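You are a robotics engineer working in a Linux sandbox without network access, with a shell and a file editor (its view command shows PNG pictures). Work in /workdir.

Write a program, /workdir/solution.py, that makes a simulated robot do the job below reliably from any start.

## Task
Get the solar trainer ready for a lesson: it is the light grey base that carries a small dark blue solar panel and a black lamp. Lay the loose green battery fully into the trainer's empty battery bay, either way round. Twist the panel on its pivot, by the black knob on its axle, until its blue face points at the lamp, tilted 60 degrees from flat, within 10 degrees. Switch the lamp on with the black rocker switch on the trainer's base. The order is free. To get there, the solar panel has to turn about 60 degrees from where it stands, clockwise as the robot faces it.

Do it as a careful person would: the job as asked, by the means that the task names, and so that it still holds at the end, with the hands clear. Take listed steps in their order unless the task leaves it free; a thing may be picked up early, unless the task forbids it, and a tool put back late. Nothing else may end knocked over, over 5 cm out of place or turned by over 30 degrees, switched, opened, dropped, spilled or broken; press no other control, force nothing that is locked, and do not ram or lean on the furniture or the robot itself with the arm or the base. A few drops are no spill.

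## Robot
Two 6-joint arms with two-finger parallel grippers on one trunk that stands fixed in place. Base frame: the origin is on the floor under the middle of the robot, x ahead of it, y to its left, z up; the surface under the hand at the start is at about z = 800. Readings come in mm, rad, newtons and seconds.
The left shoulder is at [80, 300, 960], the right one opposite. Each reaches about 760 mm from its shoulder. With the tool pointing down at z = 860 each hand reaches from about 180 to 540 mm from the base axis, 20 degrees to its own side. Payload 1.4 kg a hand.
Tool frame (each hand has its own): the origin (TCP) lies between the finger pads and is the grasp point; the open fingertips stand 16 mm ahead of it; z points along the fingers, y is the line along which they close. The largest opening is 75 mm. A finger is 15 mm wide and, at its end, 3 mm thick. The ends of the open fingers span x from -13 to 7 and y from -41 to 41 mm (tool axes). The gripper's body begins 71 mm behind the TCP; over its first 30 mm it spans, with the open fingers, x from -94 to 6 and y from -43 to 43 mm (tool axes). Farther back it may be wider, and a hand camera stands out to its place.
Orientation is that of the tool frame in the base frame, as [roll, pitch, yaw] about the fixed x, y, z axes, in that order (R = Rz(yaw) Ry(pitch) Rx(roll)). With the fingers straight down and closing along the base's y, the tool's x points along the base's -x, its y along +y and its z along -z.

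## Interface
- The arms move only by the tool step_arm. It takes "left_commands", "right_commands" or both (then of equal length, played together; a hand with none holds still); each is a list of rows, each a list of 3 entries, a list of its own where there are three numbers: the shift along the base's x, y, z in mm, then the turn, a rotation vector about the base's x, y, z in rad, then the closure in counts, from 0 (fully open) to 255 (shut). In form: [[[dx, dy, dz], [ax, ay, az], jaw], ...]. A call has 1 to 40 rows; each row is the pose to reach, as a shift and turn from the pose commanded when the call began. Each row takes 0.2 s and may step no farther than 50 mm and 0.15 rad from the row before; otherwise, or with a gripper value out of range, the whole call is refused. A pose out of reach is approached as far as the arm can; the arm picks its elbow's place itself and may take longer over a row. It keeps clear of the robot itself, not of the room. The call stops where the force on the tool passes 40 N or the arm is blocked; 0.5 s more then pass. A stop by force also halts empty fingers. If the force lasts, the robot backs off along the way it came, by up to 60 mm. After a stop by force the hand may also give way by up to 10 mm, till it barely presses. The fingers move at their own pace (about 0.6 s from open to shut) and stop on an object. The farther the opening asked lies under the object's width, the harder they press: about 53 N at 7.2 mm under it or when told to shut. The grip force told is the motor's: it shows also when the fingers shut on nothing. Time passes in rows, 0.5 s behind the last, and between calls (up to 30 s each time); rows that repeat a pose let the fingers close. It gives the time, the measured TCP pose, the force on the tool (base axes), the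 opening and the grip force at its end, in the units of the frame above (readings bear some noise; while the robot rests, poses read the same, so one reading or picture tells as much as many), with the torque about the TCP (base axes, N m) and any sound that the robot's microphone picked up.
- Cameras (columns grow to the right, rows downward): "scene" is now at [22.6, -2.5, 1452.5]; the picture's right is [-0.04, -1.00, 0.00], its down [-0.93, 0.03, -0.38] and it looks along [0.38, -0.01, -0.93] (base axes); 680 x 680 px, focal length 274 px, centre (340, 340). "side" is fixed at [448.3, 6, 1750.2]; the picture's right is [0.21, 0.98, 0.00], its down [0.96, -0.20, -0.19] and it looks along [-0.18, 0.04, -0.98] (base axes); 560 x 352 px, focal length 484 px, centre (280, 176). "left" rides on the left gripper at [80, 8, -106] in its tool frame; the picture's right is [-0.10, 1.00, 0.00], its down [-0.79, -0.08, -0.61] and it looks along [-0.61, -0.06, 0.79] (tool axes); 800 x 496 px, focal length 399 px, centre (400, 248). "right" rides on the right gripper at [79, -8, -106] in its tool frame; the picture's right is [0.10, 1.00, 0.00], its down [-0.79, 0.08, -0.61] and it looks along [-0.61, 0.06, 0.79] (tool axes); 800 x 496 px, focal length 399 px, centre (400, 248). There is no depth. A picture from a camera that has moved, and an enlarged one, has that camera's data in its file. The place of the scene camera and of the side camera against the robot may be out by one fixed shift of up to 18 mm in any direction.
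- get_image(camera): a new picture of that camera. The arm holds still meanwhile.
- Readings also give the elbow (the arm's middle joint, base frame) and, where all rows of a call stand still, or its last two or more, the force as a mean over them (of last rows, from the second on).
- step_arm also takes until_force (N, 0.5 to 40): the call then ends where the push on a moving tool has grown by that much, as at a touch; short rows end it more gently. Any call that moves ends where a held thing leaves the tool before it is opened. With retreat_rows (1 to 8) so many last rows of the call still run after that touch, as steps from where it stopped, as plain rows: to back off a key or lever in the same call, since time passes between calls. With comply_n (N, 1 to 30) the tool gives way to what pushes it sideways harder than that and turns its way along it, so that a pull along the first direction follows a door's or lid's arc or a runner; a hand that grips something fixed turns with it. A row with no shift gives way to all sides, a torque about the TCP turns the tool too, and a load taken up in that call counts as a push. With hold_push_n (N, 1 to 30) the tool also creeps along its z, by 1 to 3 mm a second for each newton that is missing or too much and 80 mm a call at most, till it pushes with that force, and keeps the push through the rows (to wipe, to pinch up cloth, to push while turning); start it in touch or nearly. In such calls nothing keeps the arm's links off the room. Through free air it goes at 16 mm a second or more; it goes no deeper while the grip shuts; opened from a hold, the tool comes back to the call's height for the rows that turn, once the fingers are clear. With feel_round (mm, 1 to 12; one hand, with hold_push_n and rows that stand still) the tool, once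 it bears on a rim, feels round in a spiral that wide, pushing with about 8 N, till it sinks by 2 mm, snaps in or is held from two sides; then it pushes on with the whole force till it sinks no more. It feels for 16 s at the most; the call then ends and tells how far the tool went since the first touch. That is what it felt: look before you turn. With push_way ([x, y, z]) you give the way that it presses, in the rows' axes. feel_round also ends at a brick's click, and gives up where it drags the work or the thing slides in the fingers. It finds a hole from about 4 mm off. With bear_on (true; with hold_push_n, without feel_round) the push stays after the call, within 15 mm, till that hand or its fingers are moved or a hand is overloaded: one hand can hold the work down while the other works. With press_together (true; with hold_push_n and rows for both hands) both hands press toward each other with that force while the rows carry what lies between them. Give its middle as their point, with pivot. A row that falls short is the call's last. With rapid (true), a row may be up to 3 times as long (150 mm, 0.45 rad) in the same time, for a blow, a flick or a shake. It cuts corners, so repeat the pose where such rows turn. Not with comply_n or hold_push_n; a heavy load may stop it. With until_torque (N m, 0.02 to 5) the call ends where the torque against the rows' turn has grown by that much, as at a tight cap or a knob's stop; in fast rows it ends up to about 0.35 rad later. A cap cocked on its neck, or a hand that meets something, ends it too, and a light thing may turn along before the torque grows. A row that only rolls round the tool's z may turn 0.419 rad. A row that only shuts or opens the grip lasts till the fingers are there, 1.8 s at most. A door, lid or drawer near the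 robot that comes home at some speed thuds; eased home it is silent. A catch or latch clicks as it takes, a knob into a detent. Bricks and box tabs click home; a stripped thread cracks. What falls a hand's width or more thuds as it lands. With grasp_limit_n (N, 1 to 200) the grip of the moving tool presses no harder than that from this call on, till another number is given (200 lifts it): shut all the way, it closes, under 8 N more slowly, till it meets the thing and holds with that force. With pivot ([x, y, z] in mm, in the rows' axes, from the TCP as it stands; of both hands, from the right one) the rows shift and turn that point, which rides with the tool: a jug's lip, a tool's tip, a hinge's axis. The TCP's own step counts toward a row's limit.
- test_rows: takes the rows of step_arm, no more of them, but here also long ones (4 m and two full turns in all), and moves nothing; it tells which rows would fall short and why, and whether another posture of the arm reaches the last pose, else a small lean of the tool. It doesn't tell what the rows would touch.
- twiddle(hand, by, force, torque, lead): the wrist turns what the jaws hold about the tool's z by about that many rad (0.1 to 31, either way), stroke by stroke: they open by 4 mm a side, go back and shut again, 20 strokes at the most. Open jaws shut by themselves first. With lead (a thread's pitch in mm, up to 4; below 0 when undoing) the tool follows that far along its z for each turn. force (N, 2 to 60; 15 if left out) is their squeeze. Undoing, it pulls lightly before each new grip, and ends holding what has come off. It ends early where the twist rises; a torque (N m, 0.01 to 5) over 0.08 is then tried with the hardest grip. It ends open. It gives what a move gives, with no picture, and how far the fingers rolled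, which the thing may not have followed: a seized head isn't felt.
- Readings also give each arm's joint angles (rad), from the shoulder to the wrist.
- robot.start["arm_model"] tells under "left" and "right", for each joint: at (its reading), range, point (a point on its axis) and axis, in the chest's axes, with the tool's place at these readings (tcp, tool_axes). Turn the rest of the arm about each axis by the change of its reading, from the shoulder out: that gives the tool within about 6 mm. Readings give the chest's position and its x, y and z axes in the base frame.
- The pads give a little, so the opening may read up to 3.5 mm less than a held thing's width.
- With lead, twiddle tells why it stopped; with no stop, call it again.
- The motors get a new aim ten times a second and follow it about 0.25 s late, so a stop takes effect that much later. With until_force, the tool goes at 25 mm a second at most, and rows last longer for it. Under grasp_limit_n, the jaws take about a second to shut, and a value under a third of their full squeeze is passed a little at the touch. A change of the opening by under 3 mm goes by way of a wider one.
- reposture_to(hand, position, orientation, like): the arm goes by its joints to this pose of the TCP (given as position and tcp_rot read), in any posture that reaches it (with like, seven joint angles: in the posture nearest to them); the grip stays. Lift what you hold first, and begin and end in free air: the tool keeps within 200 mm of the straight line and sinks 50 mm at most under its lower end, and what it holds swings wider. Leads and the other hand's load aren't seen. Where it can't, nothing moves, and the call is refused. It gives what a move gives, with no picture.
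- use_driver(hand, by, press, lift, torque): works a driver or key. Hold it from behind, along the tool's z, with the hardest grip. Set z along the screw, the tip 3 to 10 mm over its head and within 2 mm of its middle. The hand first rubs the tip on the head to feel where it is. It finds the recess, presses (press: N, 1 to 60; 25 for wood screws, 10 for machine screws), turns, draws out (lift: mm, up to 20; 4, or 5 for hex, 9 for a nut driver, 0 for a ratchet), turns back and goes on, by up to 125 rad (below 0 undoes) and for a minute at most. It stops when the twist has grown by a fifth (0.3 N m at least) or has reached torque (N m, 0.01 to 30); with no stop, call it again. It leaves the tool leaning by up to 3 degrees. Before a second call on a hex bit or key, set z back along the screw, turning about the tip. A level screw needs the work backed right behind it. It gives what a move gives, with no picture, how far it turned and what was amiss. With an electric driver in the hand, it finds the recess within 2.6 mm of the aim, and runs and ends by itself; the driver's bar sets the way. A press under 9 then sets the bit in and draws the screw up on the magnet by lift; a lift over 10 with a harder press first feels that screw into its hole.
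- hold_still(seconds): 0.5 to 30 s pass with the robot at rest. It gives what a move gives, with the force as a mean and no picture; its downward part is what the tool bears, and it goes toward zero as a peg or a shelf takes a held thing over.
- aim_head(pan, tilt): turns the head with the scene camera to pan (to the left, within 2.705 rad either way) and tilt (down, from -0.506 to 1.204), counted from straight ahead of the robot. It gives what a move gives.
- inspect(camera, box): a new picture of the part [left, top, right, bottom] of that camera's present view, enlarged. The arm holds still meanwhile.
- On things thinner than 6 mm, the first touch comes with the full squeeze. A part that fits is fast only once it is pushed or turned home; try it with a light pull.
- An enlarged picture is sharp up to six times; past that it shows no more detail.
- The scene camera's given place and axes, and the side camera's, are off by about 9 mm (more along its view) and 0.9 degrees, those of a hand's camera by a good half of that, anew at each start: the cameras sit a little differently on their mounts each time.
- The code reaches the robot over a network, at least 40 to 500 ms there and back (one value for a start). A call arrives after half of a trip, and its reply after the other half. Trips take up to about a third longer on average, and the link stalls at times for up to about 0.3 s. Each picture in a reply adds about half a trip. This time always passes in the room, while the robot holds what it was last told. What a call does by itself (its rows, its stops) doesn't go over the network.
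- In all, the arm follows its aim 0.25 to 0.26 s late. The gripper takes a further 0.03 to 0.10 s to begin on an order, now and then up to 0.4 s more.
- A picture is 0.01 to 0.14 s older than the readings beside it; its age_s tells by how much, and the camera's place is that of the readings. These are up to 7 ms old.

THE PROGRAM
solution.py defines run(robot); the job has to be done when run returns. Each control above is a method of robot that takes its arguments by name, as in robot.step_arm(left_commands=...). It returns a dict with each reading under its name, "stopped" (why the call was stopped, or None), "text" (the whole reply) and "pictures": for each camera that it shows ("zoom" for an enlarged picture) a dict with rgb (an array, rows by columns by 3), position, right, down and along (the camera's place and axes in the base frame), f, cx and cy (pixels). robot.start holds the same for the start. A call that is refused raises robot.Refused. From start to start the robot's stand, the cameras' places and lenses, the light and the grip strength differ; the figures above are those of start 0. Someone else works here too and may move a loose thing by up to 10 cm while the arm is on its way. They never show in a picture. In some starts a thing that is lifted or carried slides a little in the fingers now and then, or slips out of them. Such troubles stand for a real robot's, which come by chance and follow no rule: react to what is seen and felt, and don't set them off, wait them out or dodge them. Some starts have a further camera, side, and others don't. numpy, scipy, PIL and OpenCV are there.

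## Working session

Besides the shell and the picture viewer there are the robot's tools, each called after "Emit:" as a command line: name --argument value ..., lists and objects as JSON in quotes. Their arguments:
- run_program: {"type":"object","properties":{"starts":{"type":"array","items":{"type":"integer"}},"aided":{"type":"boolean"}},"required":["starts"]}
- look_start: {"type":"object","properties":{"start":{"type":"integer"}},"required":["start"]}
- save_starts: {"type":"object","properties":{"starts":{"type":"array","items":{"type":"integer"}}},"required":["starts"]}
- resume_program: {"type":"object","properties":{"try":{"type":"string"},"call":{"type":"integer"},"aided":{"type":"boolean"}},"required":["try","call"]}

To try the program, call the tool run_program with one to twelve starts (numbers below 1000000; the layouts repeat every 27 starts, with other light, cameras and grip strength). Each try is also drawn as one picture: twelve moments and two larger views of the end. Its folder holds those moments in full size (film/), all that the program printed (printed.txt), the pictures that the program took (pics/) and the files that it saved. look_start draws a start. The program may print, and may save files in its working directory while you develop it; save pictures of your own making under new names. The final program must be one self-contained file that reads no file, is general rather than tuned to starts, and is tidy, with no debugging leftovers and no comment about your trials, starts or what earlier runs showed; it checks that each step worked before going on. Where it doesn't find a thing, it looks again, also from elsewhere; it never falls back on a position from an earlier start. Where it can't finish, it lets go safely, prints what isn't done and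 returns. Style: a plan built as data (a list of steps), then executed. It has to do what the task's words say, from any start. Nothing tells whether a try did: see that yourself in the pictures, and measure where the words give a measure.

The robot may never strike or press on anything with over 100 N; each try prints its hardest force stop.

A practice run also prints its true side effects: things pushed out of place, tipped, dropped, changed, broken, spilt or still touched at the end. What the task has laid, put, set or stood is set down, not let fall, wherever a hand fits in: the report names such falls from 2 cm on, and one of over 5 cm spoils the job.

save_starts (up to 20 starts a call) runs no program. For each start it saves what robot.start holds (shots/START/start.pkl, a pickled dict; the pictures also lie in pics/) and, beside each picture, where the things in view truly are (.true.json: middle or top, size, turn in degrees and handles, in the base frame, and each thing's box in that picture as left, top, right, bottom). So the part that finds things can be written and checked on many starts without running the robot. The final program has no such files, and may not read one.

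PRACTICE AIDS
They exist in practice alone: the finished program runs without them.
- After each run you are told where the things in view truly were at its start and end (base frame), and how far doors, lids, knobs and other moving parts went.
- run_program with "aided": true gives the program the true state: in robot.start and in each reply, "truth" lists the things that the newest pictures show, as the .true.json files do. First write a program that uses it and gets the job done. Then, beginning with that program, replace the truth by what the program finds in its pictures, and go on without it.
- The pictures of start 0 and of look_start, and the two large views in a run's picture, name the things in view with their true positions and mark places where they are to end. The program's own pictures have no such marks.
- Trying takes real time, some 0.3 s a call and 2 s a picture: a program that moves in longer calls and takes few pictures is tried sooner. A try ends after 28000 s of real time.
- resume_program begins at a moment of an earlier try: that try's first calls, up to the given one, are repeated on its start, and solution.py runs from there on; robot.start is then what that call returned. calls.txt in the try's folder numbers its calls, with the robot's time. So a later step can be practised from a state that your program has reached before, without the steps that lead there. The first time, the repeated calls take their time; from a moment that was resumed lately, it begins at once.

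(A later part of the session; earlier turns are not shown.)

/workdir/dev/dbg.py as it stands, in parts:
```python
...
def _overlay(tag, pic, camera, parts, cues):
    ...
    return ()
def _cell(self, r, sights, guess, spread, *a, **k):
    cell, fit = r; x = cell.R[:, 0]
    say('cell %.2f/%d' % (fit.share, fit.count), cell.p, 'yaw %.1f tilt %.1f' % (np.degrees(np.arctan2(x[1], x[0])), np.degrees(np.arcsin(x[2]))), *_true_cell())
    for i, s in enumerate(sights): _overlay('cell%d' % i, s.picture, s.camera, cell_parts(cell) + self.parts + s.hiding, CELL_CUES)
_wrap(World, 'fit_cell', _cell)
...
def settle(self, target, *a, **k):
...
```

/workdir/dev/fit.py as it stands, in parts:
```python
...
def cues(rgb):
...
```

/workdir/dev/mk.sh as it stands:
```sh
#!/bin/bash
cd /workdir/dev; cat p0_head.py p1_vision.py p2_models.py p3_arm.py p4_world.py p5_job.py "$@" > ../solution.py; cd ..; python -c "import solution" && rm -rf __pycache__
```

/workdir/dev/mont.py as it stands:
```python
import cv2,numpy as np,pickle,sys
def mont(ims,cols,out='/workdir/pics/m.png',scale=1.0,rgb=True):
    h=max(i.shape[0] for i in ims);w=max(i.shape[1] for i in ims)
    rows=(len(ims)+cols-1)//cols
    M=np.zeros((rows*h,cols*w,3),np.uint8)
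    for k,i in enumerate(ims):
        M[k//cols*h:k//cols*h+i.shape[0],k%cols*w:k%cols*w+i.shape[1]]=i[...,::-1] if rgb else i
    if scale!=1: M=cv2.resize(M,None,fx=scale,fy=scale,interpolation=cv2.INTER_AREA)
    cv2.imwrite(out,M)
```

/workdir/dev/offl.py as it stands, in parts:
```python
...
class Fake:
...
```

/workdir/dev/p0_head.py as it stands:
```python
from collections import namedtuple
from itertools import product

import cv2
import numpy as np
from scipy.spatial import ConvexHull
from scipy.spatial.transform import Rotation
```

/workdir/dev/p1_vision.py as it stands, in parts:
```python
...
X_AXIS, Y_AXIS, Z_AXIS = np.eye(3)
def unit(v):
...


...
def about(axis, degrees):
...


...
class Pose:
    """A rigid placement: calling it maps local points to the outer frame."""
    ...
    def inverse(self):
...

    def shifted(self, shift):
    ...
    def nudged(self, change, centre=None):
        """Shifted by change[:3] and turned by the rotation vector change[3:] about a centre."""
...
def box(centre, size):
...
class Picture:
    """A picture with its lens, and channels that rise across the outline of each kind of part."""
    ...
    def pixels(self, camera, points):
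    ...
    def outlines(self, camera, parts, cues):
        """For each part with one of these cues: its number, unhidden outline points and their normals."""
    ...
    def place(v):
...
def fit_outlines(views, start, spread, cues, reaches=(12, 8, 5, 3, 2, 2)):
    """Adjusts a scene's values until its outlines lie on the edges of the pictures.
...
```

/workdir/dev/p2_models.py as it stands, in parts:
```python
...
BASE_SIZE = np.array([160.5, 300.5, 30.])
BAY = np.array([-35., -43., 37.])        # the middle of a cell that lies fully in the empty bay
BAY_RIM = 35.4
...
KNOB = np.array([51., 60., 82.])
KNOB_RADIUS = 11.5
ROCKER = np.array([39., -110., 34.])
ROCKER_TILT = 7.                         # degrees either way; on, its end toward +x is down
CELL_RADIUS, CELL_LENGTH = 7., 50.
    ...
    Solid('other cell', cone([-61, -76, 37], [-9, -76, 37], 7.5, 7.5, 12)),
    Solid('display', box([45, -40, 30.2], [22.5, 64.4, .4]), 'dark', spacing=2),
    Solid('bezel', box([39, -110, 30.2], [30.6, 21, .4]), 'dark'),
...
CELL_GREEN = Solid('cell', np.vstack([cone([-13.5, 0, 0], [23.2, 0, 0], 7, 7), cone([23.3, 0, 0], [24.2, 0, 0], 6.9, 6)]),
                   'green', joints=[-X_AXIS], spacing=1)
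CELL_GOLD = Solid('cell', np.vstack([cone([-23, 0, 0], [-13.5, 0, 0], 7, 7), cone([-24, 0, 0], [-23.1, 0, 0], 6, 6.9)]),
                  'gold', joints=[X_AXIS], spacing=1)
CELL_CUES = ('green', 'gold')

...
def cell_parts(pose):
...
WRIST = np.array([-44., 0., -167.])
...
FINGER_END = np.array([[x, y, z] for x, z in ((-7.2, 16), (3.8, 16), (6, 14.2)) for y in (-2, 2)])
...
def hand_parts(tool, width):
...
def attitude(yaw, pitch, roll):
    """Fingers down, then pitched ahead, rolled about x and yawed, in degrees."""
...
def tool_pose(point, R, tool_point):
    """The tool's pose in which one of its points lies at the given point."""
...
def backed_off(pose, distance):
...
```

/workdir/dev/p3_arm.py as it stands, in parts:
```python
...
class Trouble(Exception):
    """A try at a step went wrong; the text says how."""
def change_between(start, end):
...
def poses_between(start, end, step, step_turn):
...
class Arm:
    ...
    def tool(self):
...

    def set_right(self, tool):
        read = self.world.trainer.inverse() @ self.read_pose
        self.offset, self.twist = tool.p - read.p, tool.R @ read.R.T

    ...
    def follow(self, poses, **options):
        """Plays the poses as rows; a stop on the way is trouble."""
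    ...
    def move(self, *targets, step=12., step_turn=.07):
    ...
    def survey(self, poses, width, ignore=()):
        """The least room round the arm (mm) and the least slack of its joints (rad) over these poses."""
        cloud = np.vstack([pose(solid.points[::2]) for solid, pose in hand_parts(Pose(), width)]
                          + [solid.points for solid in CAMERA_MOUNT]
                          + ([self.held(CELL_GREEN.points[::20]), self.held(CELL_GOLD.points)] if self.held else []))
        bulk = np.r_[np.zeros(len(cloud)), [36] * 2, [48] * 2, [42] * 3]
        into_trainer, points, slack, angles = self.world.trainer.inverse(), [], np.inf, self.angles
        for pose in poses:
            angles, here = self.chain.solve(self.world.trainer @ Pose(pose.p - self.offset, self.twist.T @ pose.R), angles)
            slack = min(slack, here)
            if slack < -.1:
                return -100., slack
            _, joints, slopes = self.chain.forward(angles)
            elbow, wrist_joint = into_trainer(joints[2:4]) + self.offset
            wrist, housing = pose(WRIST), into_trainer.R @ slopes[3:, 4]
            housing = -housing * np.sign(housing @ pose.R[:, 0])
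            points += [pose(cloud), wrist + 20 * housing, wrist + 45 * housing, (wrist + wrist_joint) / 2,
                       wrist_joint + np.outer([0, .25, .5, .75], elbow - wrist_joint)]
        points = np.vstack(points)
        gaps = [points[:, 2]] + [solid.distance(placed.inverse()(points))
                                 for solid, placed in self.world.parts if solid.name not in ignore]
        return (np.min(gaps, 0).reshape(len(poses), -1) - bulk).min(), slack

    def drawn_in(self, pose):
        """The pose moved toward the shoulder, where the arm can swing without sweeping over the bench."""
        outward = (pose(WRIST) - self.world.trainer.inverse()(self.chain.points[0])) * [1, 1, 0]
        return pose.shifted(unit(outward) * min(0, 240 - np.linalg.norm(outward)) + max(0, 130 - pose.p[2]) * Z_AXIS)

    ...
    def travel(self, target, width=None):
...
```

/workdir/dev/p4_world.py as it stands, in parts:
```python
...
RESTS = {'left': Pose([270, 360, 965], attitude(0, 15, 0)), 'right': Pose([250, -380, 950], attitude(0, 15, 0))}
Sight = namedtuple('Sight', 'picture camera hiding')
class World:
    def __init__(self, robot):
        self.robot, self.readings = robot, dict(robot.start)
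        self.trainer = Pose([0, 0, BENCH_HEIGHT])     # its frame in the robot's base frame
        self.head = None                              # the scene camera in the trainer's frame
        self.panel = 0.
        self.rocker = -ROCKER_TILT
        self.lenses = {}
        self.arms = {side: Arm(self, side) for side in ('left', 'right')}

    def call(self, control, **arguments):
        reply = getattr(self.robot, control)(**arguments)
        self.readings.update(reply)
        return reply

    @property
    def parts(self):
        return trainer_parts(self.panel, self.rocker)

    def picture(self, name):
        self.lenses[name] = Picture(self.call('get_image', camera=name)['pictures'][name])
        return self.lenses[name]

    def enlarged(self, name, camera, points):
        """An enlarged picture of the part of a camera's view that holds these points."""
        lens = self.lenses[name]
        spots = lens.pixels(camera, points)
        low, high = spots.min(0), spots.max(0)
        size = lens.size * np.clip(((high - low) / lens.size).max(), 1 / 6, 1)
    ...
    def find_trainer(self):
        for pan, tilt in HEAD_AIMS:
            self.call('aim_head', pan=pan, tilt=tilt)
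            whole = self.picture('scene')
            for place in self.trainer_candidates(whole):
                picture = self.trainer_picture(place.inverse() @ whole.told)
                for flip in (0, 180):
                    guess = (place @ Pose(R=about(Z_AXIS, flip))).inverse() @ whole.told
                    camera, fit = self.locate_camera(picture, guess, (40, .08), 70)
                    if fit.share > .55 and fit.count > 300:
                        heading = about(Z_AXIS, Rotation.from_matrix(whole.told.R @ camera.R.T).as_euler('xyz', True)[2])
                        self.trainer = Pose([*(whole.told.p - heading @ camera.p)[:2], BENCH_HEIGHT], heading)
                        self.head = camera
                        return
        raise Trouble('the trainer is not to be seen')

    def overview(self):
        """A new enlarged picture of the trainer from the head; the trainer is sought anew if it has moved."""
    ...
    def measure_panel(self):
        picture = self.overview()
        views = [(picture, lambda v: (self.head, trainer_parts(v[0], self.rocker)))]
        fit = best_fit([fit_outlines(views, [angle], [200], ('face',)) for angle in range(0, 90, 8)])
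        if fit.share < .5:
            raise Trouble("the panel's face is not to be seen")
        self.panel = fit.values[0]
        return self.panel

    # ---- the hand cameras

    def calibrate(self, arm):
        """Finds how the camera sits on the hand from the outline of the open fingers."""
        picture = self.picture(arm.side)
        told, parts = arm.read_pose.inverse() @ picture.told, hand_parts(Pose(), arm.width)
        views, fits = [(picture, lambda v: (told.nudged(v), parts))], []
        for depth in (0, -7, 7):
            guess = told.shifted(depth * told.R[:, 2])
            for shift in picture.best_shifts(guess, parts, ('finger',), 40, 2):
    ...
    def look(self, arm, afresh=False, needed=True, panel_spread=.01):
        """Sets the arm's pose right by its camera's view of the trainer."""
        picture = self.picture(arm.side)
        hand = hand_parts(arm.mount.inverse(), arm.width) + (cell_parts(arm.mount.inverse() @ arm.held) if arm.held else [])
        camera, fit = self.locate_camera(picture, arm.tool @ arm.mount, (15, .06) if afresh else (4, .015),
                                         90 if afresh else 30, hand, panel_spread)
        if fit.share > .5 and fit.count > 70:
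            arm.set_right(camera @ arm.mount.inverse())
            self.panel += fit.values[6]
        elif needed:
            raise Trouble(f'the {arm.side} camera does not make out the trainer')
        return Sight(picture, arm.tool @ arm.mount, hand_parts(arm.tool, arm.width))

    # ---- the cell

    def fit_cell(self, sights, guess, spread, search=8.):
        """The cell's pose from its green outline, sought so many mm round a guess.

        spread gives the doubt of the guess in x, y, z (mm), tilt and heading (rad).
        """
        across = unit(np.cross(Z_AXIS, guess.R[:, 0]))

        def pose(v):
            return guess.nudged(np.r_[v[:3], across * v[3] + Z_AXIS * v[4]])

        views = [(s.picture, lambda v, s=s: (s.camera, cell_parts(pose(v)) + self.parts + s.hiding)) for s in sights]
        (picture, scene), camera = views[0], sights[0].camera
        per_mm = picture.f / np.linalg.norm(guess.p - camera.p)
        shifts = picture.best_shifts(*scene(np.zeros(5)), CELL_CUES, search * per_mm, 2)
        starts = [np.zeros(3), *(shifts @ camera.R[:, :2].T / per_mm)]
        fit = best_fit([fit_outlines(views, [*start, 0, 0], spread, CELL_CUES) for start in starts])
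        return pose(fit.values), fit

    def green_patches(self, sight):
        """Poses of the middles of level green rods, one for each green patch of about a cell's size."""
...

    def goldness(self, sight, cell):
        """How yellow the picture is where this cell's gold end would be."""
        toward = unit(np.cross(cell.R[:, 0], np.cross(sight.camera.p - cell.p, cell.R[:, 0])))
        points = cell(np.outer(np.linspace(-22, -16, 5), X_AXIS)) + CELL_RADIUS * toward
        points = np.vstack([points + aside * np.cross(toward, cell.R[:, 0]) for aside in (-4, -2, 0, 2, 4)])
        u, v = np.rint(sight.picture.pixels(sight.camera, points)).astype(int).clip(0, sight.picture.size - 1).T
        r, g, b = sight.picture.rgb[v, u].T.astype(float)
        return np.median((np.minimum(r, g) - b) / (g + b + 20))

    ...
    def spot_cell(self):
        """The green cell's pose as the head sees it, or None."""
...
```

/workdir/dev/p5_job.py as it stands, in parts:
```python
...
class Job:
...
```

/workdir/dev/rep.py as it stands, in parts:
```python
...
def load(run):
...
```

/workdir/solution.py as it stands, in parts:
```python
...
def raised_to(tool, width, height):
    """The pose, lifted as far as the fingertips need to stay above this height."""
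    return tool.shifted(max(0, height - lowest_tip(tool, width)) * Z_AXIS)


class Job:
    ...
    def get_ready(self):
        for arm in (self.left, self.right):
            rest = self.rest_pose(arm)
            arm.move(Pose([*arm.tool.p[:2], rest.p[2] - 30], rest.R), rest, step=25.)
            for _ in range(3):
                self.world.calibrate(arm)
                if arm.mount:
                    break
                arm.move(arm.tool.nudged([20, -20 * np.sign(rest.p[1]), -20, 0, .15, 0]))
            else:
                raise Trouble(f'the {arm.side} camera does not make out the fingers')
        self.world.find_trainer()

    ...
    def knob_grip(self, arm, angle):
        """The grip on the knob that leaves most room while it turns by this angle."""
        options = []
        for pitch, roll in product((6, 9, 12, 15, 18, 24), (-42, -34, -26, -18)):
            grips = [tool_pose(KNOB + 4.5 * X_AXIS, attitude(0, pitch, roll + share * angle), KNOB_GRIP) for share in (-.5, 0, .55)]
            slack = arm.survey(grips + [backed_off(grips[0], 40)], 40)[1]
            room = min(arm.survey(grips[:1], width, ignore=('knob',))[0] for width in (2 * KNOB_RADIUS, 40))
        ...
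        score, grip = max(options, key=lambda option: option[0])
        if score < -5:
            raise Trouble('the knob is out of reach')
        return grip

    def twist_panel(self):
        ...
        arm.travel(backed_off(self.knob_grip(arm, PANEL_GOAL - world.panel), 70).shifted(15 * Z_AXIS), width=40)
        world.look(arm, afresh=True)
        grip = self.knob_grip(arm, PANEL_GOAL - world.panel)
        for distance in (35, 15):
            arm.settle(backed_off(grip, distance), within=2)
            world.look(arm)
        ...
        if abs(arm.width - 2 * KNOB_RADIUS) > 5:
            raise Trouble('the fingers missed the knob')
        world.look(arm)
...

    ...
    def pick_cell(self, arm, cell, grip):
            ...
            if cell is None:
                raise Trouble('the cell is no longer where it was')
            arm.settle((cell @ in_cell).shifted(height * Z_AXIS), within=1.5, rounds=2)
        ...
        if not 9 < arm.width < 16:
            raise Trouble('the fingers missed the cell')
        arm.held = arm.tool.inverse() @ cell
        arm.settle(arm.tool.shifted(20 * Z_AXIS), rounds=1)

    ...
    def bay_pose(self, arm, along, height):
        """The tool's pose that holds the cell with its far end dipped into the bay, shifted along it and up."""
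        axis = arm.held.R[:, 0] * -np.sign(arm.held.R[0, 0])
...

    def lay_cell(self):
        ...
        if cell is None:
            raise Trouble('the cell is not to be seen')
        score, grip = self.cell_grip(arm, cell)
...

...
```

```bash
cd /workdir/dev; cat > t7.py <<'E'
exec(open('rep.py').read())
import re,time
from mont import mont
w=Job(Fake(0)).world; w.panel=60
rng=np.random.default_rng(0)
ims=[]
for run in ('009_start0','009_start1'):
    pic,shots=load(run); log=open(f'../runs/{run}/log.txt').read().split('\n')
    tipw=None;last=None
    for l in log:
        m=re.search(r' w ([\d.]+)',l)
        if m: wd=float(m.group(1))
        m=re.match(r'\[(\d+) .*\] cell [\d.]+/\d+ \[(.*?)\] yaw (\S+) tilt (\S+) true \[(.*?)\] (\S+) (\S+)',l)
        if not m or abs(float(m.group(3)))>90: continue
        n=int(m.group(1)); true=np.array(m.group(5).split(),float); tilt=90-float(m.group(7))
        cam=Pose(*shots[n,'cell0']['cam']); p=pic(n)
        mount=Pose([77,5.4,-101.7],Fake(1).start and None) if False else None
        hand=[]
        if n>32:
            st=Fake(0).start; told=Picture(st['pictures']['left']).told
            rp=Pose(st['left_position'],Rotation.from_euler('xyz',st['left_tcp_rot']).as_matrix())
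            mt=rp.inverse()@told
            mp=np.array(re.search(r'mount left \[(.*?)\]','\n'.join(log)).group(1).split(),float)
            hand=hand_parts(cam@Pose(mp,mt.R).inverse(),wd)
        out=[]
        for k in range(3):
            g=Pose(true+rng.normal(size=3)*[3,1.5,2],about(Y_AXIS,tilt+rng.normal()*3*(wd<15)))
            c,f=w.fit_cell([Sight(p,cam,hand)],g,[4,2,3,.1,.03] if wd<15 else [10,10,4 if n>32 else .5,.03 if true[2]<20 else .12,.2])
            out.append('%s t%.1f %.2f/%d'%(c.p-true,-np.degrees(np.arcsin(c.R[2,0]))-tilt,f.share,f.count))
        print(run[-1],n,*out,sep=' | ')
        im=p.rgb.copy(); parts=cell_parts(c)+w.parts+hand
        for k,P,nn in p.outlines(cam,parts,CELL_CUES):
            for u in p.pixels(cam,parts[k][1](P)): cv2.circle(im,(int(round(u[0])),int(round(u[1]))),1,(255,0,255),-1)
        if n in(31,41,35,50,66,74): ims.append(cv2.resize(im,(int(496*im.shape[1]/im.shape[0]),496)))
mont(ims,3,scale=.8,rgb=True)
E
python t7.py
```

```text
0 | 31 | [-1.1 -0.4  1.2] t-0.3 0.88/125 | [-1.7 -0.2  2.5] t-0.2 0.85/121 | [ 0.1 -0.9 -1.3] t-0.6 0.91/129
0 | 34 | [-1.1 -0.4  0.6] t-0.9 0.94/131 | [-1.2 -0.4  0.6] t-0.8 0.94/131 | [-1.1 -0.4  0.6] t-0.9 0.94/131
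0 | 38 | [-2.4 -0.8  0.7] t-0.2 0.93/127 | [-2.5 -0.8  0.8] t-0.2 0.93/127 | [-2.6 -0.8  0.8] t-0.2 0.93/127
0 | 41 | [-2.6 -1.5  1. ] t-0.0 0.71/97 | [-2.7 -1.5  1.1] t0.0 0.71/97 | [-2.7 -1.5  1.1] t-0.0 0.71/97
1 | 32 | [-0.8 -0.3  0.7] t-0.6 0.96/135 | [ 0.8 -0.7 -2.6] t-1.0 0.96/135 | [ 0.7 -0.7 -2.4] t-1.0 0.96/135
1 | 35 | [-0.9  0.4  0.6] t-0.2 0.96/132 | [-0.9  0.4  0.5] t-0.3 0.96/132 | [-0.8  0.4  0.5] t-0.3 0.96/132
1 | 39 | [-2.1 -0.5  0.6] t0.0 0.93/126 | [-2.1 -0.5  0.5] t0.0 0.93/126 | [-1.9 -0.5  0.4] t-0.0 0.93/126
1 | 43 | [-1.8 -0.7  0.4] t0.0 0.74/100 | [-1.8 -0.7  0.4] t-0.0 0.74/101 | [-1.8 -0.7  0.4] t-0.0 0.74/101
1 | 50 | [ 0.4 -0.   0.2] t-0.7 0.86/59 | [-0.   0.1  0.5] t-0.6 0.86/60 | [ 0.6 -0.1  0. ] t-0.7 0.86/59
1 | 53 | [-0.8  0.1  1. ] t-0.6 0.77/55 | [-0.5 -0.   0.8] t-0.7 0.77/55 | [-0.4 -0.   0.7] t-0.7 0.76/54
1 | 58 | [-0.7 -0.4  0.8] t0.1 0.83/59 | [-0.4 -0.5  0.6] t0.1 0.83/59 | [-0.6 -0.4  0.8] t0.1 0.83/59
1 | 63 | [-0.8  0.7  0.9] t0.2 0.85/60 | [0.  0.5 0.2] t-0.1 0.84/59 | [-0.8  0.6  0.8] t0.1 0.85/60
1 | 66 | [-0.1  0.2  0.4] t0.4 0.83/59 | [-0.8  0.4  1. ] t0.6 0.82/58 | [-0.7  0.4  1. ] t0.6 0.82/58
1 | 70 | [-0.6  0.5  0.1] t-0.3 0.86/61 | [-0.7  0.5  0.2] t-0.2 0.86/61 | [-0.6  0.5  0. ] t-0.3 0.86/61
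1 | 74 | [-6.3  1.9  6.2] t2.2 0.86/121 | [-6.3  1.9  6.2] t2.2 0.86/121 | [-2.3  0.6  2.2] t0.2 0.97/136
```

View /workdir/pics/m.png

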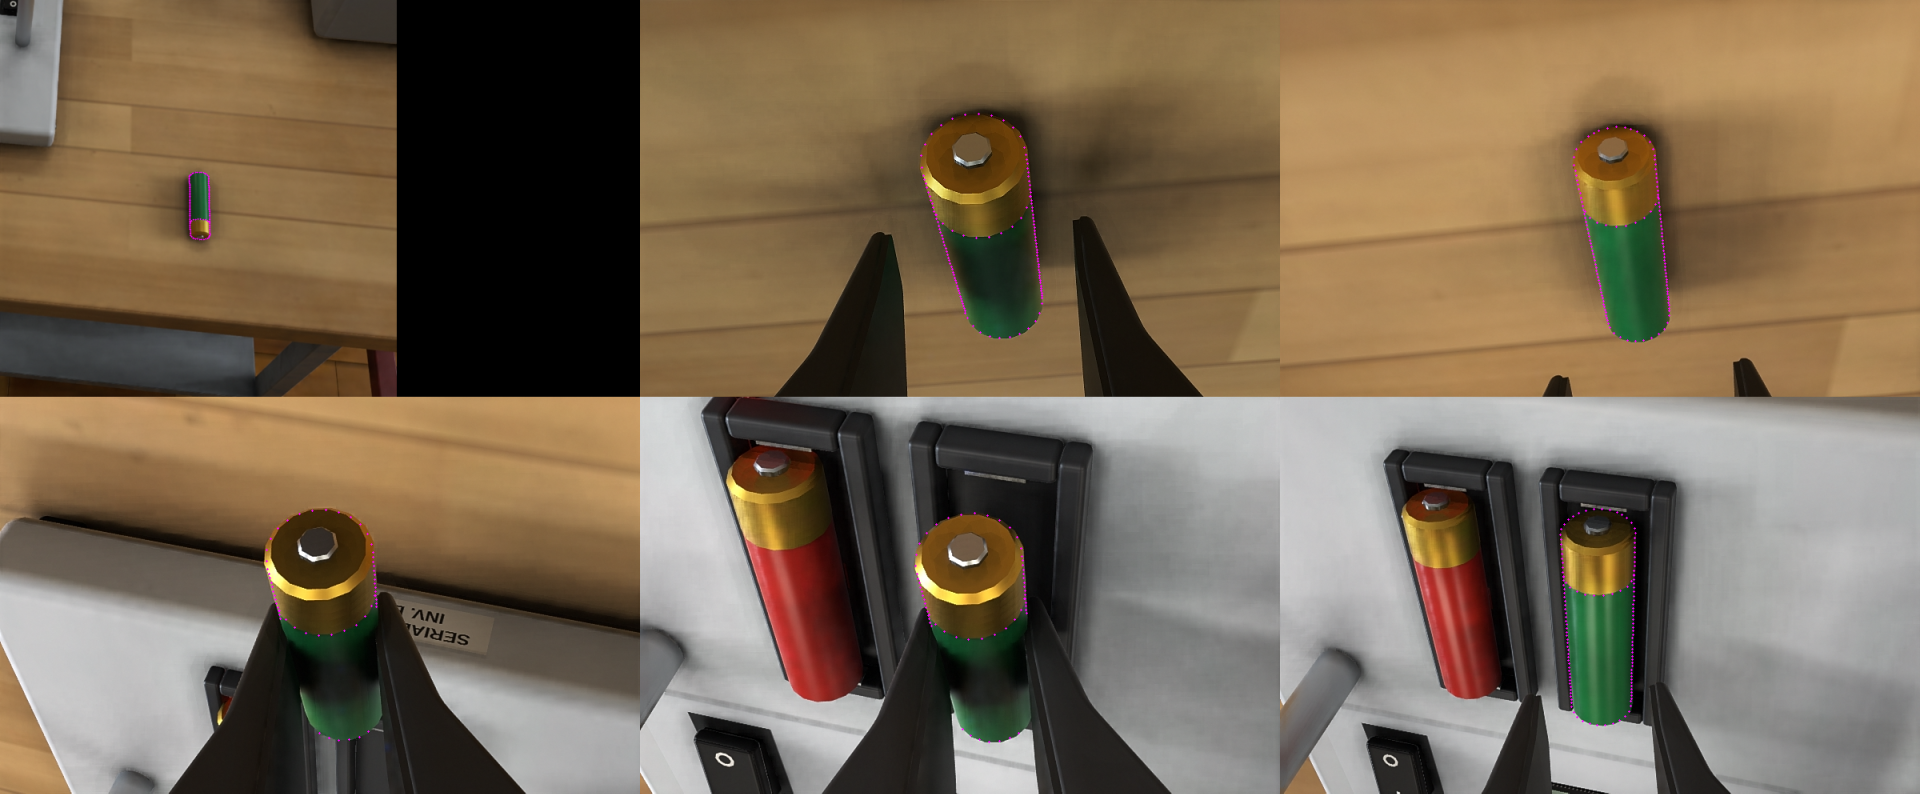

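```bash
cd /workdir/dev; cp p5_job.py old_job2.py; cp p4_world.py old_world2.py; python - <<'E'
s=open('p4_world.py').read()
a=s.index("    def goldness(")
s=s[:a]+'''    def spot_cell(self, name, sight):
        """The pose of the green cell that lies nearest to the trainer in this camera's sight, or None."""
        for patch in sorted(self.green_patches(sight), key=lambda pose: np.linalg.norm(pose.p))[:5]:
            if np.linalg.norm(patch.p) > 600:
                break
            close = sight._replace(picture=self.enlarged(name, sight.camera, box(patch.p, [90, 90, 20])))
            for rod in self.green_patches(close):
                spread = [10, 10, .3, .15 if rod.p[2] > BASE_SIZE[2] else .02, .4]
                options = [self.fit_cell(close, rod @ Pose(R=about(Z_AXIS, flip)) @ Pose([-GREEN_MIDDLE, 0, 0]), spread)
                           for flip in (0, 180)]
                cell, fit = max(options, key=lambda option: option[1].count)
                if fit.share > .55 and fit.count > 50:
                    return cell
        return None
'''
s=s.replace("def fit_cell(self, sights, guess, spread, search=8.):","def fit_cell(self, sight, guess, spread, search=8.):")
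s=s.replace("The cell's pose from its green outline","The cell's pose from its outline")
s=s.replace('''        def pose(v):
            return guess.nudged(np.r_[v[:3], across * v[3] + Z_AXIS * v[4]])

        views = [(s.picture, lambda v, s=s: (s.camera, cell_parts(pose(v)) + self.parts + s.hiding)) for s in sights]
        (picture, scene), camera = views[0], sights[0].camera
''','''        def pose(v):
            return guess.nudged(np.r_[v[:3], across * v[3] + Z_AXIS * v[4]])

        def scene(v):
            return camera, cell_parts(pose(v)) + self.parts + hiding

''').replace('''        across = unit(np.cross(Z_AXIS, guess.R[:, 0]))
''','''        picture, camera, hiding = sight
        across = unit(np.cross(Z_AXIS, guess.R[:, 0]))
''').replace("fit_outlines(views, [*start, 0, 0], spread, CELL_CUES)","fit_outlines([(picture, scene)], [*start, 0, 0], spread, CELL_CUES)")
s=s.replace('''                        self.head = camera
                        return
''','''                        self.head = camera
                        for arm in self.arms.values():
                            arm.offset, arm.twist = np.zeros(3), np.eye(3)
                        return
''')
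s=s.replace('''    # ---- the hand cameras
''','''    def display_face(self):
        """The display as seen from straight above, in grey, at two pixels to the mm."""
        self.overview()
        picture = self.enlarged('scene', self.head, box(DISPLAY, [40, 80, 2]))
        grid = DISPLAY + np.stack(np.meshgrid(np.arange(-10, 10, .5), np.arange(-30, 30, .5), [0]), -1)[:, :, 0]
        return cv2.remap(picture.cues['dark'], picture.pixels(self.head, grid).astype(np.float32), None, cv2.INTER_LINEAR)

    # ---- the hand cameras
''')
s=s.replace('''        return Sight(picture, arm.tool @ arm.mount, hand_parts(arm.tool, arm.width))
''','''        return Sight(picture, arm.tool @ arm.mount, hand_parts(arm.tool, arm.width))

    def close_look(self, arm, cell):
        """The hand camera's enlarged sight of the place where a cell is expected."""
        camera = arm.tool @ arm.mount
        return Sight(self.enlarged(arm.side, camera, cell(box([0, 0, 0], [80, 46, 20]))), camera, hand_parts(arm.tool, arm.width))
''')
open('p4_world.py','w').write(s)
s=open('p2_models.py').read()
s=s.replace("CELL_CUES = (","GREEN_MIDDLE = 5.3\nCELL_CUES = (")
s=s.replace("ROCKER = np.array","DISPLAY = np.array([45., -40., 30.2])\nROCKER = np.array")
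s=s.replace("box([45, -40, 30.2], [22.5","box(DISPLAY, [22.5")
open('p2_models.py','w').write(s)
s=open('p3_arm.py').read()
s=s.replace('''    def set_right(''','''    @property
    def shoulder(self):
        return self.world.trainer.inverse()(self.chain.points[0])

    def set_right(''')
s=s.replace("(pose(WRIST) - self.world.trainer.inverse()(self.chain.points[0])) * [1, 1, 0]","(pose(WRIST) - self.shoulder) * [1, 1, 0]")
s=s.replace("[self.held(CELL_GREEN.points[::20]), self.held(CELL_GOLD.points)]","[self.held(solid.points[::20]) for solid in (CELL_GREEN, CELL_GOLD)]")
open('p3_arm.py','w').write(s)
s=open('dbg.py').read()
s=s.replace("def _cell(self, r, sights, guess","def _cell(self, r, s, guess").replace("    for i, s in enumerate(sights): _overlay('cell%d' % i,","    _overlay('cell0',")
open('dbg.py','w').write(s)
E
cat > p5_job.py <<'E'
# ---------------------------------------------------------------- the job

PANEL_GOAL = 60.
KNOB_GRIP = np.array([1., 0., 9.])       # the tool point that grips the knob's axis
CELL_GRIP = np.array([-1., 0., 11.])     # the tool point that grips the cell's axis
CELL_GAP = 28.                           # the opening round a cell that lies free
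BAY_LEAN = -17.                          # degrees that the hand leans away from the lamp over the bay
BAY_DIP = 14.                            # degrees that the cell's far end dips as it goes in
HANDOVER = np.array([-135., -165., CELL_RADIUS])      # on the bench before the trainer, in reach of both arms
LOOKOUTS = {'left': Pose([-70, 130, 200], attitude(-25, 0, 0)), 'right': Pose([-120, -230, 170], attitude(25, 0, 0))}


def lowest_tip(tool, width):
    return min(tool(FINGER_END + side * width / 2 * Y_AXIS)[:, 2].min() for side in (-1, 1))


def raised_to(tool, width, height):
    """The pose, lifted as far as the fingertips need to stay above this height."""
    return tool.shifted(max(0, height - lowest_tip(tool, width)) * Z_AXIS)


def slope_of(cell):
    """The degrees by which a cell rises toward the trainer's +x."""
    return np.degrees(np.arcsin(cell.R[2, 0])) * np.sign(cell.R[0, 0])


def lies_along_bay(cell):
    return abs(cell.p[0] - BAY[0]) < 16 and abs(cell.p[1] - BAY[1]) < 4 and abs(cell.R[1, 0]) < .17


class Job:
    def __init__(self, robot):
        self.world = World(robot)
        self.left, self.right = self.world.arms['left'], self.world.arms['right']
        self.cell = None            # where the head last saw the green cell
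        self.idle_display = None    # what the display showed before the lamp was on

    def attempt(self, action, *arguments):
        """Tells whether an action came to its end without trouble, and did not answer no."""
        try:
            return action(*arguments) is not False
        except (Trouble, self.world.robot.Refused) as trouble:
            print(f'{action.__name__.replace("_", " ")}: {trouble}')
            return False

    def carry_out(self, step):
        for _ in range(step.tries):
            if self.attempt(step.done, self):
                return True
            self.attempt(step.do, self)
            self.clear_hands()
        return self.attempt(step.done, self)

    # ---- getting ready and getting clear

    def rest_pose(self, arm):
        return self.world.trainer.inverse() @ RESTS[arm.side]

    def is_ready(self):
        return self.idle_display is not None

    def get_ready(self):
        for arm in (self.left, self.right):
            rest = self.rest_pose(arm)
            arm.move(Pose([*arm.tool.p[:2], rest.p[2] - 30], rest.R), rest, step=25.)
            for pitch in (0, .15, -.2):
                if not arm.mount:
                    arm.settle(rest.nudged([0, 0, 0, 0, pitch, 0]), within=30, rounds=1)
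                    self.world.calibrate(arm)
            if not arm.mount:
                raise Trouble(f'the {arm.side} camera does not make out the fingers')
        self.world.find_trainer()
        self.idle_display = self.world.display_face()

    def let_go(self, arm):
        """Lowers the held cell onto whatever lies under it."""
        try:
            arm.follow(poses_between(arm.tool, arm.tool.shifted(-arm.tool.p[2] * Z_AXIS), 4, 1), until_force=10)
        finally:
            arm.held = None
            arm.grip(20)

    def go_to_rest(self, arm):
        if arm.tool.p[2] < 110 and not self.attempt(arm.withdraw):
            arm.move(arm.tool.shifted(40 * Z_AXIS), step=6.)
        arm.travel(self.rest_pose(arm))

    def clear_hands(self):
        """Sets down what a hand still holds, and brings both hands to rest."""
        for arm in (self.left, self.right):
            if arm.holds_cell and not self.attempt(self.set_cell_down, arm) and arm.holds_cell:
                self.attempt(self.let_go, arm)
            arm.held = None
            for _ in range(2):
                if self.is_ready() and np.linalg.norm(arm.tool.p - self.rest_pose(arm).p) > 50:
                    self.attempt(self.go_to_rest, arm)

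    # ---- the panel

    def panel_is_set(self):
        return bool(abs(self.world.measure_panel() - PANEL_GOAL) < 5)

    def knob_grip(self, arm, angle):
        """The grip on the knob that leaves most room while it turns by this angle."""
        options = []
        for pitch, roll in product((6, 9, 12, 15, 18, 24), (-42, -34, -26, -18)):
            grips = [tool_pose(KNOB + 4.5 * X_AXIS, attitude(0, pitch, roll + share * angle), KNOB_GRIP) for share in (-.5, 0, .55)]
            slack = arm.survey(grips + [backed_off(grips[0], 40)], 40)[1]
            room = min(arm.survey(grips[:1], width, ignore=('knob',))[0] for width in (2 * KNOB_RADIUS, 40))
            options.append((min(room, 12) + 60 * min(slack - .15, 0), grips[0]))
        score, grip = max(options, key=lambda option: option[0])
        if score < -5:
            raise Trouble('the knob is out of reach')
        return grip

    def turn_knob(self, arm):
        """Turns the gripped knob until the hand's camera sees the panel at its angle."""
        world = self.world
        for _ in range(4):
            angle = np.clip(PANEL_GOAL - world.panel, -40, 40)
            start = arm.tool
            arc = [start.nudged([0, 0, 0, np.radians(a), 0, 0], KNOB) for a in np.linspace(0, angle, 2 + int(abs(angle) / 3))[1:]]
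            arc = [pose for pose in arc if arm.survey([pose], arm.width)[1] > 0]
            if abs(angle) < 2 or not arc:
                break
            arm.move(*arc)
            world.panel += np.degrees(change_between(start, arm.tool)[3])
            world.look(arm, afresh=True, panel_spread=10)

    def twist_panel(self):
        world, arm = self.world, self.left
        grip = self.knob_grip(arm, PANEL_GOAL - world.panel)
        arm.travel(backed_off(grip, 70).shifted(15 * Z_AXIS), width=40)
        world.look(arm, afresh=True)
        grip = self.knob_grip(arm, PANEL_GOAL - world.panel)
        for distance in (35, 15):
            arm.settle(backed_off(grip, distance), within=2)
            world.look(arm)
        arm.settle(grip, within=1.5)
        try:
            arm.grip(0, force=30)
            if abs(arm.width - 2 * KNOB_RADIUS) > 5:
                raise Trouble('the fingers missed the knob')
            world.look(arm)
            self.turn_knob(arm)
        finally:
            arm.grip(40)

    # ---- picking the cell up

    def cell_is_in(self):
        world = self.world
        self.cell = None
        world.overview()
        self.cell = world.spot_cell('scene', Sight(world.picture('scene'), world.head, []))
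        return bool(self.cell and lies_along_bay(self.cell) and abs(self.cell.p[0] - BAY[0]) < 4.5 and abs(slope_of(self.cell)) < 3.5)

    def seek_cell(self):
        """Looks for the cell with the hands' cameras, from both sides of the trainer."""
        for arm in (self.right, self.left):
            arm.travel(LOOKOUTS[arm.side])
            cell = self.world.spot_cell(arm.side, self.world.look(arm, afresh=True, needed=False))
            self.go_to_rest(arm)
            if cell:
                return cell
        raise Trouble('the cell is not to be seen')

    def cell_grip(self, arm, cell):
        """The best grip on a lying cell, after its score; below zero it is a poor one."""
        options = []
        for flip in (0, 180):
            lengthwise = cell.R @ about(Z_AXIS, flip)
            if lengthwise[:, 0] @ unit((cell.p - arm.shoulder) * [1, 1, 0]) < -.4:
                continue
            for pitch, roll in product((27, 34, 21), (0, -7, 7, -14, 14)):
                deep = tool_pose(cell.p, lengthwise @ attitude(0, pitch, roll), CELL_GRIP)
                grip = raised_to(deep, CELL_GAP, cell.p[2] - CELL_RADIUS)
                room, slack = arm.survey([grip.shifted(height * Z_AXIS) for height in (40, 25, 10)], CELL_GAP)
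                options.append((10 + 3 * min(room - 9, 0) + 60 * min(slack - .2, 0) - .15 * abs(pitch - 27) - .4 * abs(roll), grip))
        return max(options, key=lambda option: option[0])

    def see_lying_cell(self, arm, guess, doubt):
        cell, fit = self.world.fit_cell(self.world.close_look(arm, guess), guess, np.array([4, 4, 2, .04, .06]) * doubt)
        if fit.share < .5 or fit.count < 40:
            raise Trouble('the cell is no longer where it was')
        return cell

    def see_held_cell(self, arm):
        guess = arm.tool @ arm.held
        cell, fit = self.world.fit_cell(self.world.close_look(arm, guess), guess, [6, 2, 4, .2, .03])
        if not arm.holds_cell or fit.share < .5 or fit.count < 20:
            raise Trouble('the cell is not where the fingers held it')
        arm.held = arm.tool.inverse() @ cell

    def pick_cell(self, arm, cell, grip):
        in_cell = cell.inverse() @ grip
        arm.travel(grip.shifted(40 * Z_AXIS), width=CELL_GAP)
        for patch in self.world.green_patches(self.world.look(arm, afresh=True, needed=False)):
            if np.linalg.norm(patch.p - cell.p) < 30:
                cell = cell.shifted((patch.p - cell([GREEN_MIDDLE, 0, 0])) * [1, 1, 0])
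                break
        for height, doubt in ((18, 3), (7, 1), (0, 1)):
            cell = self.see_lying_cell(arm, cell, doubt)
            arm.settle((cell @ in_cell).shifted(height * Z_AXIS), within=1.5, rounds=2)
        arm.grip(0, force=30)
        arm.held = arm.tool.inverse() @ cell
        if not arm.holds_cell:
            arm.grip(CELL_GAP)
            raise Trouble('the fingers missed the cell')
        arm.settle(arm.tool.shifted(20 * Z_AXIS), rounds=1)
        self.see_held_cell(arm)

    # ---- laying the cell down

    def laying_pose(self, arm, place, dip, lean):
        """The tool's pose that holds the cell along x, its far end dipped to the level of this place."""
        axis = arm.held.R[:, 0] * -np.sign(arm.held.R[0, 0])
        R = attitude(0, np.clip(np.degrees(np.arctan2(axis[2], -axis[0])) - dip, 3, 36), lean)
        R = about(Z_AXIS, -np.degrees(np.arctan2((R @ axis)[1], (R @ axis)[0]))) @ R
        return tool_pose(place + abs((R @ axis)[2]) * CELL_LENGTH / 2 * Z_AXIS, R, arm.held.p)

    def set_cell_down(self, arm):
        def over_bench(height):
            return raised_to(self.laying_pose(arm, HANDOVER, 0, 0), CELL_GAP, 0).shifted(height * Z_AXIS)

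        if arm.survey([arm.tool], arm.width)[0] < 8:
            arm.settle(arm.tool.shifted(14 * Z_AXIS), rounds=1)
        arm.travel(over_bench(25))
        self.world.look(arm, afresh=True, needed=False)
        self.attempt(self.see_held_cell, arm)
        for height in (8, 0):
            arm.settle(over_bench(height), within=2, rounds=2)
        arm.held = None
        arm.grip(CELL_GAP)

    def bay_pose(self, arm, along, height):
        """The tool's pose that holds the cell with its far end dipped into the bay, shifted along it and up."""
        pose = raised_to(self.laying_pose(arm, BAY + 1.5 * Z_AXIS, BAY_DIP, BAY_LEAN), 18, BAY_RIM + .5)
        cell = pose @ arm.held
        if abs(slope_of(cell) + BAY_DIP) > 8 or cell.p[2] > BAY[2] + 16 or min(arm.survey([pose.shifted(12 * Z_AXIS)], 20)) < 0:
            raise Trouble('the cell has slid too far in the fingers')
        return pose.shifted([along, 0, height])

    def put_cell_in_bay(self, arm):
        """Lowers the cell's far end into the bay, slides it up to the bay's end and lets the near end down."""
        arm.travel(self.bay_pose(arm, -95, 10))
        self.world.look(arm, afresh=True)
        self.see_held_cell(arm)
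        for along, height, within in ((-90, 13, 4), (-3, 13, 2), (-3, 6, 1.2), (-3, 0, 1.5), (3, 0, 1.5)):
            for _ in range(2):
                arm.settle(self.bay_pose(arm, along, height), within, rounds=3 if height else 2)
                self.world.look(arm)
                self.see_held_cell(arm)
                miss = self.bay_pose(arm, along, height)(arm.held.p) - arm.tool(arm.held.p)
                if (abs(miss) < np.array([1.5, 1, 2.5]) + within).all():
                    break
        if miss[0] > 4 or abs(miss[1]) > 4 or miss[2] < -7:
            raise Trouble('the cell does not go into the bay')
        arm.held = None
        arm.grip(20)

    def push_cell_home(self, arm, cell):
        """Pushes a cell that rides on an end of the bay along it with shut fingers, until it drops in."""
        way = -np.sign(slope_of(cell)) if abs(slope_of(cell)) > 3.5 else np.sign(BAY[0] - cell.p[0])
        R = attitude(0, 13, BAY_LEAN)
        edge = FINGER_END[(way * FINGER_END @ R[0]).argmax()] * [1, 0, 1]

        def behind_end(middle, gap, height):
            return tool_pose([middle - way * (CELL_LENGTH / 2 + gap), cell.p[1], height], R, edge)

        arm.travel(behind_end(cell.p[0], 16, 90), width=0)
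        self.world.look(arm, afresh=True)
        for height in (62, 50, 41):
            arm.settle(behind_end(cell.p[0], 16, height), within=1.5)
            self.world.look(arm)
        arm.settle(behind_end(BAY[0], 0, 41), within=1.5, rounds=2)
        arm.move(behind_end(BAY[0], 8, 52), step=6.)

    def lay_cell(self):
        """One try: the left hand lays the cell in; where it can't reach it, the right hand first brings it nearer."""
        cell = self.cell or self.seek_cell()
        if lies_along_bay(cell):
            return self.push_cell_home(self.left, cell)
        (score, grip), (other_score, other_grip) = self.cell_grip(self.left, cell), self.cell_grip(self.right, cell)
        if max(score, other_score) < -25:
            raise Trouble('the cell is out of reach')
        if score < min(0, other_score):
            self.pick_cell(self.right, cell, other_grip)
            return self.set_cell_down(self.right)
        self.pick_cell(self.left, cell, grip)
        return self.put_cell_in_bay(self.left)

    # ---- the lamp

    def lamp_is_on(self):
        """The display, which reads zero while the panel is unlit, shows something else."""
        likeness = cv2.matchTemplate(self.world.display_face(), self.idle_display[4:-4, 4:-4], cv2.TM_CCOEFF_NORMED).max()
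        return bool(likeness < .8)

    def press_switch(self):
        """Presses the rocker's raised end with the shut fingertips, a little farther each time, until it clicks."""
        world, arm = self.world, self.right
        R = attitude(-30, -5, 40)
        heights = FINGER_END @ R[2]
        tip = FINGER_END[heights < heights.min() + 1].mean(0)
        touch = tool_pose(Pose(ROCKER, about(Y_AXIS, -ROCKER_TILT))([8, 0, 4]), R, tip)
        above = backed_off(touch, 25).shifted(14 * Z_AXIS)
        beside = tool_pose(touch(WRIST) + [-25, -15, 75], attitude(-15, 5, 15), WRIST)
        arm.travel(beside, width=0)
        world.look(arm, afresh=True)
        try:
            for pose in (above, touch.shifted(12 * Z_AXIS), touch.shifted(6 * Z_AXIS)):
                arm.settle(pose, within=1.2)
                world.look(arm)
            for depth in (0, 2, 3, 4, 4, 5):
                if 'click' not in world.sounds:
                    arm.move(touch.shifted(-depth * Z_AXIS), step=4.)
        finally:
            world.sounds.clear()
            arm.settle(arm.tool.shifted(14 * Z_AXIS), rounds=1)
            arm.move(above, beside, step=8.)


Step = namedtuple('Step', 'goal do done tries')
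READY = Step('the trainer is found', Job.get_ready, Job.is_ready, 3)
PLAN = [
    Step('the panel faces the lamp at 60 degrees', Job.twist_panel, Job.panel_is_set, 3),
    Step('the green battery lies in its bay', Job.lay_cell, Job.cell_is_in, 7),
    Step('the lamp is on', Job.press_switch, Job.lamp_is_on, 2),
]


def run(robot):
    job = Job(robot)
    undone = [READY, *PLAN]
    if job.carry_out(READY):
        for _ in range(2):
            for step in PLAN:
                if step in undone:
                    job.carry_out(step)
            undone = [step for step in PLAN if not job.attempt(step.done, job)]
            if not undone:
                print('Done: ' + '; '.join(step.goal for step in PLAN))
                return
    print('Not done: ' + '; '.join(step.goal for step in undone))
E
python - <<'E'
s=open('p3_arm.py').read()
s=s.replace('''    @property
    def angles(self):''','''    @property
    def holds_cell(self):
        return self.held is not None and 9 < self.width < 17

    @property
    def angles(self):''')
open('p3_arm.py','w').write(s)
s=open('p4_world.py').read()
s=s.replace('''        self.lenses = {}
''','''        self.lenses = {}
        self.sounds = []
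''').replace('''        self.readings.update(reply)
''','''        self.readings.update(reply)
        self.sounds += re.findall(r'\\w+', str(reply.get('heard') or ''))
''')
open('p4_world.py','w').write(s)
s=open('p0_head.py').read()
s="import re\n"+s
open('p0_head.py','w').write(s)
s=open('p5_job.py').read()
s=s.replace("""        world.look(arm, afresh=True)
        try:
            for pose in (above,""","""        world.look(arm, afresh=True)
        world.sounds.clear()
        try:
            for pose in (above,""").replace("""            world.sounds.clear()
            arm.settle(arm.tool""","""            arm.settle(arm.tool""")
open('p5_job.py','w').write(s)
E
cat t4.py
```

```text
exec(open('offl.py').read().split("if __name__")[0])
def eul(R):
    M=R@FINGERS_DOWN; a=Rotation.from_matrix(M).as_euler('ZXY',True); return np.array([a[0],-a[2],a[1]])
tp=trainer_parts
BAL=[(Solid('bal',box([200,-468,158],[300,220,316])),Pose())]
import time
for n in range(3):
    r=Fake(n); j=Job(r); w=j.world; w.trainer=Pose([*r.T['solar trainer']['centre'][:2],800]); t=time.time()
    def put(a,pose):
        T=w.trainer@pose; q=a.chain.solve(T,a.angles)[0]; full=np.zeros(7); full[a.chain.joints]=q
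        w.readings.update({a.side+'_position':T.p,a.side+'_tcp_rot':Rotation.from_matrix(T.R).as_euler('xyz'),a.side+'_joint angles':full,a.side+'_width':75*(1-a.jaw/255)})
    def move(self,*ts,**k):
        global trainer_parts
        path=poses_along([self.tool,*ts]); rm,sl=self.survey(path,75*(1-self.jaw/255))
        trainer_parts=lambda p,r=0:BAL+[]
        pts=self.survey([p for p in path if p.p[2]>-1e9],0)[0]
        trainer_parts=tp
        print('  ',self.side,'room %.1f slack %.0f bal/table %.0f'%(rm,np.degrees(sl),pts),[t.p.round().tolist() for i,t in enumerate(ts) if i==0 or np.linalg.norm(t.p-ts[i-1].p)>1],eul(ts[-1].R))
        put(self,ts[-1])
    Arm.move=move
    L,R_=j.left,j.right
    for a in(L,R_): put(a,j.rest_pose(a))
    g=j.knob_grip(L,60); print('knob',eul(g.R),L.survey([g],40,('knob',)),L.survey([g],23,('knob',)))
    L.travel(backed_off(g,70).shifted(15*Z_AXIS),40); w.panel=60; put(L,g.nudged([0,0,0,1.06,0,0],KNOB)); L.withdraw(); j.rest(L)
    c=Pose([-115,-260,7]); s,g=j.cell_grip(L,c); print('cell',s,eul(g.R))
    L.travel(g.shifted(40*Z_AXIS),28); put(L,g.shifted(20*Z_AXIS)); L.held=g.inverse()@c; L.jaw=212
    L.travel(j.bay_pose(L,-95,12)); L.move(j.bay_pose(L,-3,14)); b=j.bay_pose(L,3,0); print('bay cell',(b@L.held).p); put(L,b); L.held=None; L.jaw=187; L.withdraw(); j.rest(L)
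    R=attitude(-30,-5,40); heights=FINGER_END@R[2]; tip=FINGER_END[heights<heights.min()+1].mean(0)
    touch=tool_pose(Pose(ROCKER,about(Y_AXIS,-ROCKER_TILT))([8,0,4]),R,tip)
    bs=tool_pose(touch(WRIST) + [-25, -15, 75], attitude(-15, 5, 15), WRIST);R_.travel(bs,0); R_.move(backed_off(touch,25).shifted(14*Z_AXIS)); R_.move(touch.shifted(12*Z_AXIS)); R_.move(backed_off(touch,25).shifted(12*Z_AXIS)); R_.move(bs); j.rest(R_)
    print(time.time()-t)
```

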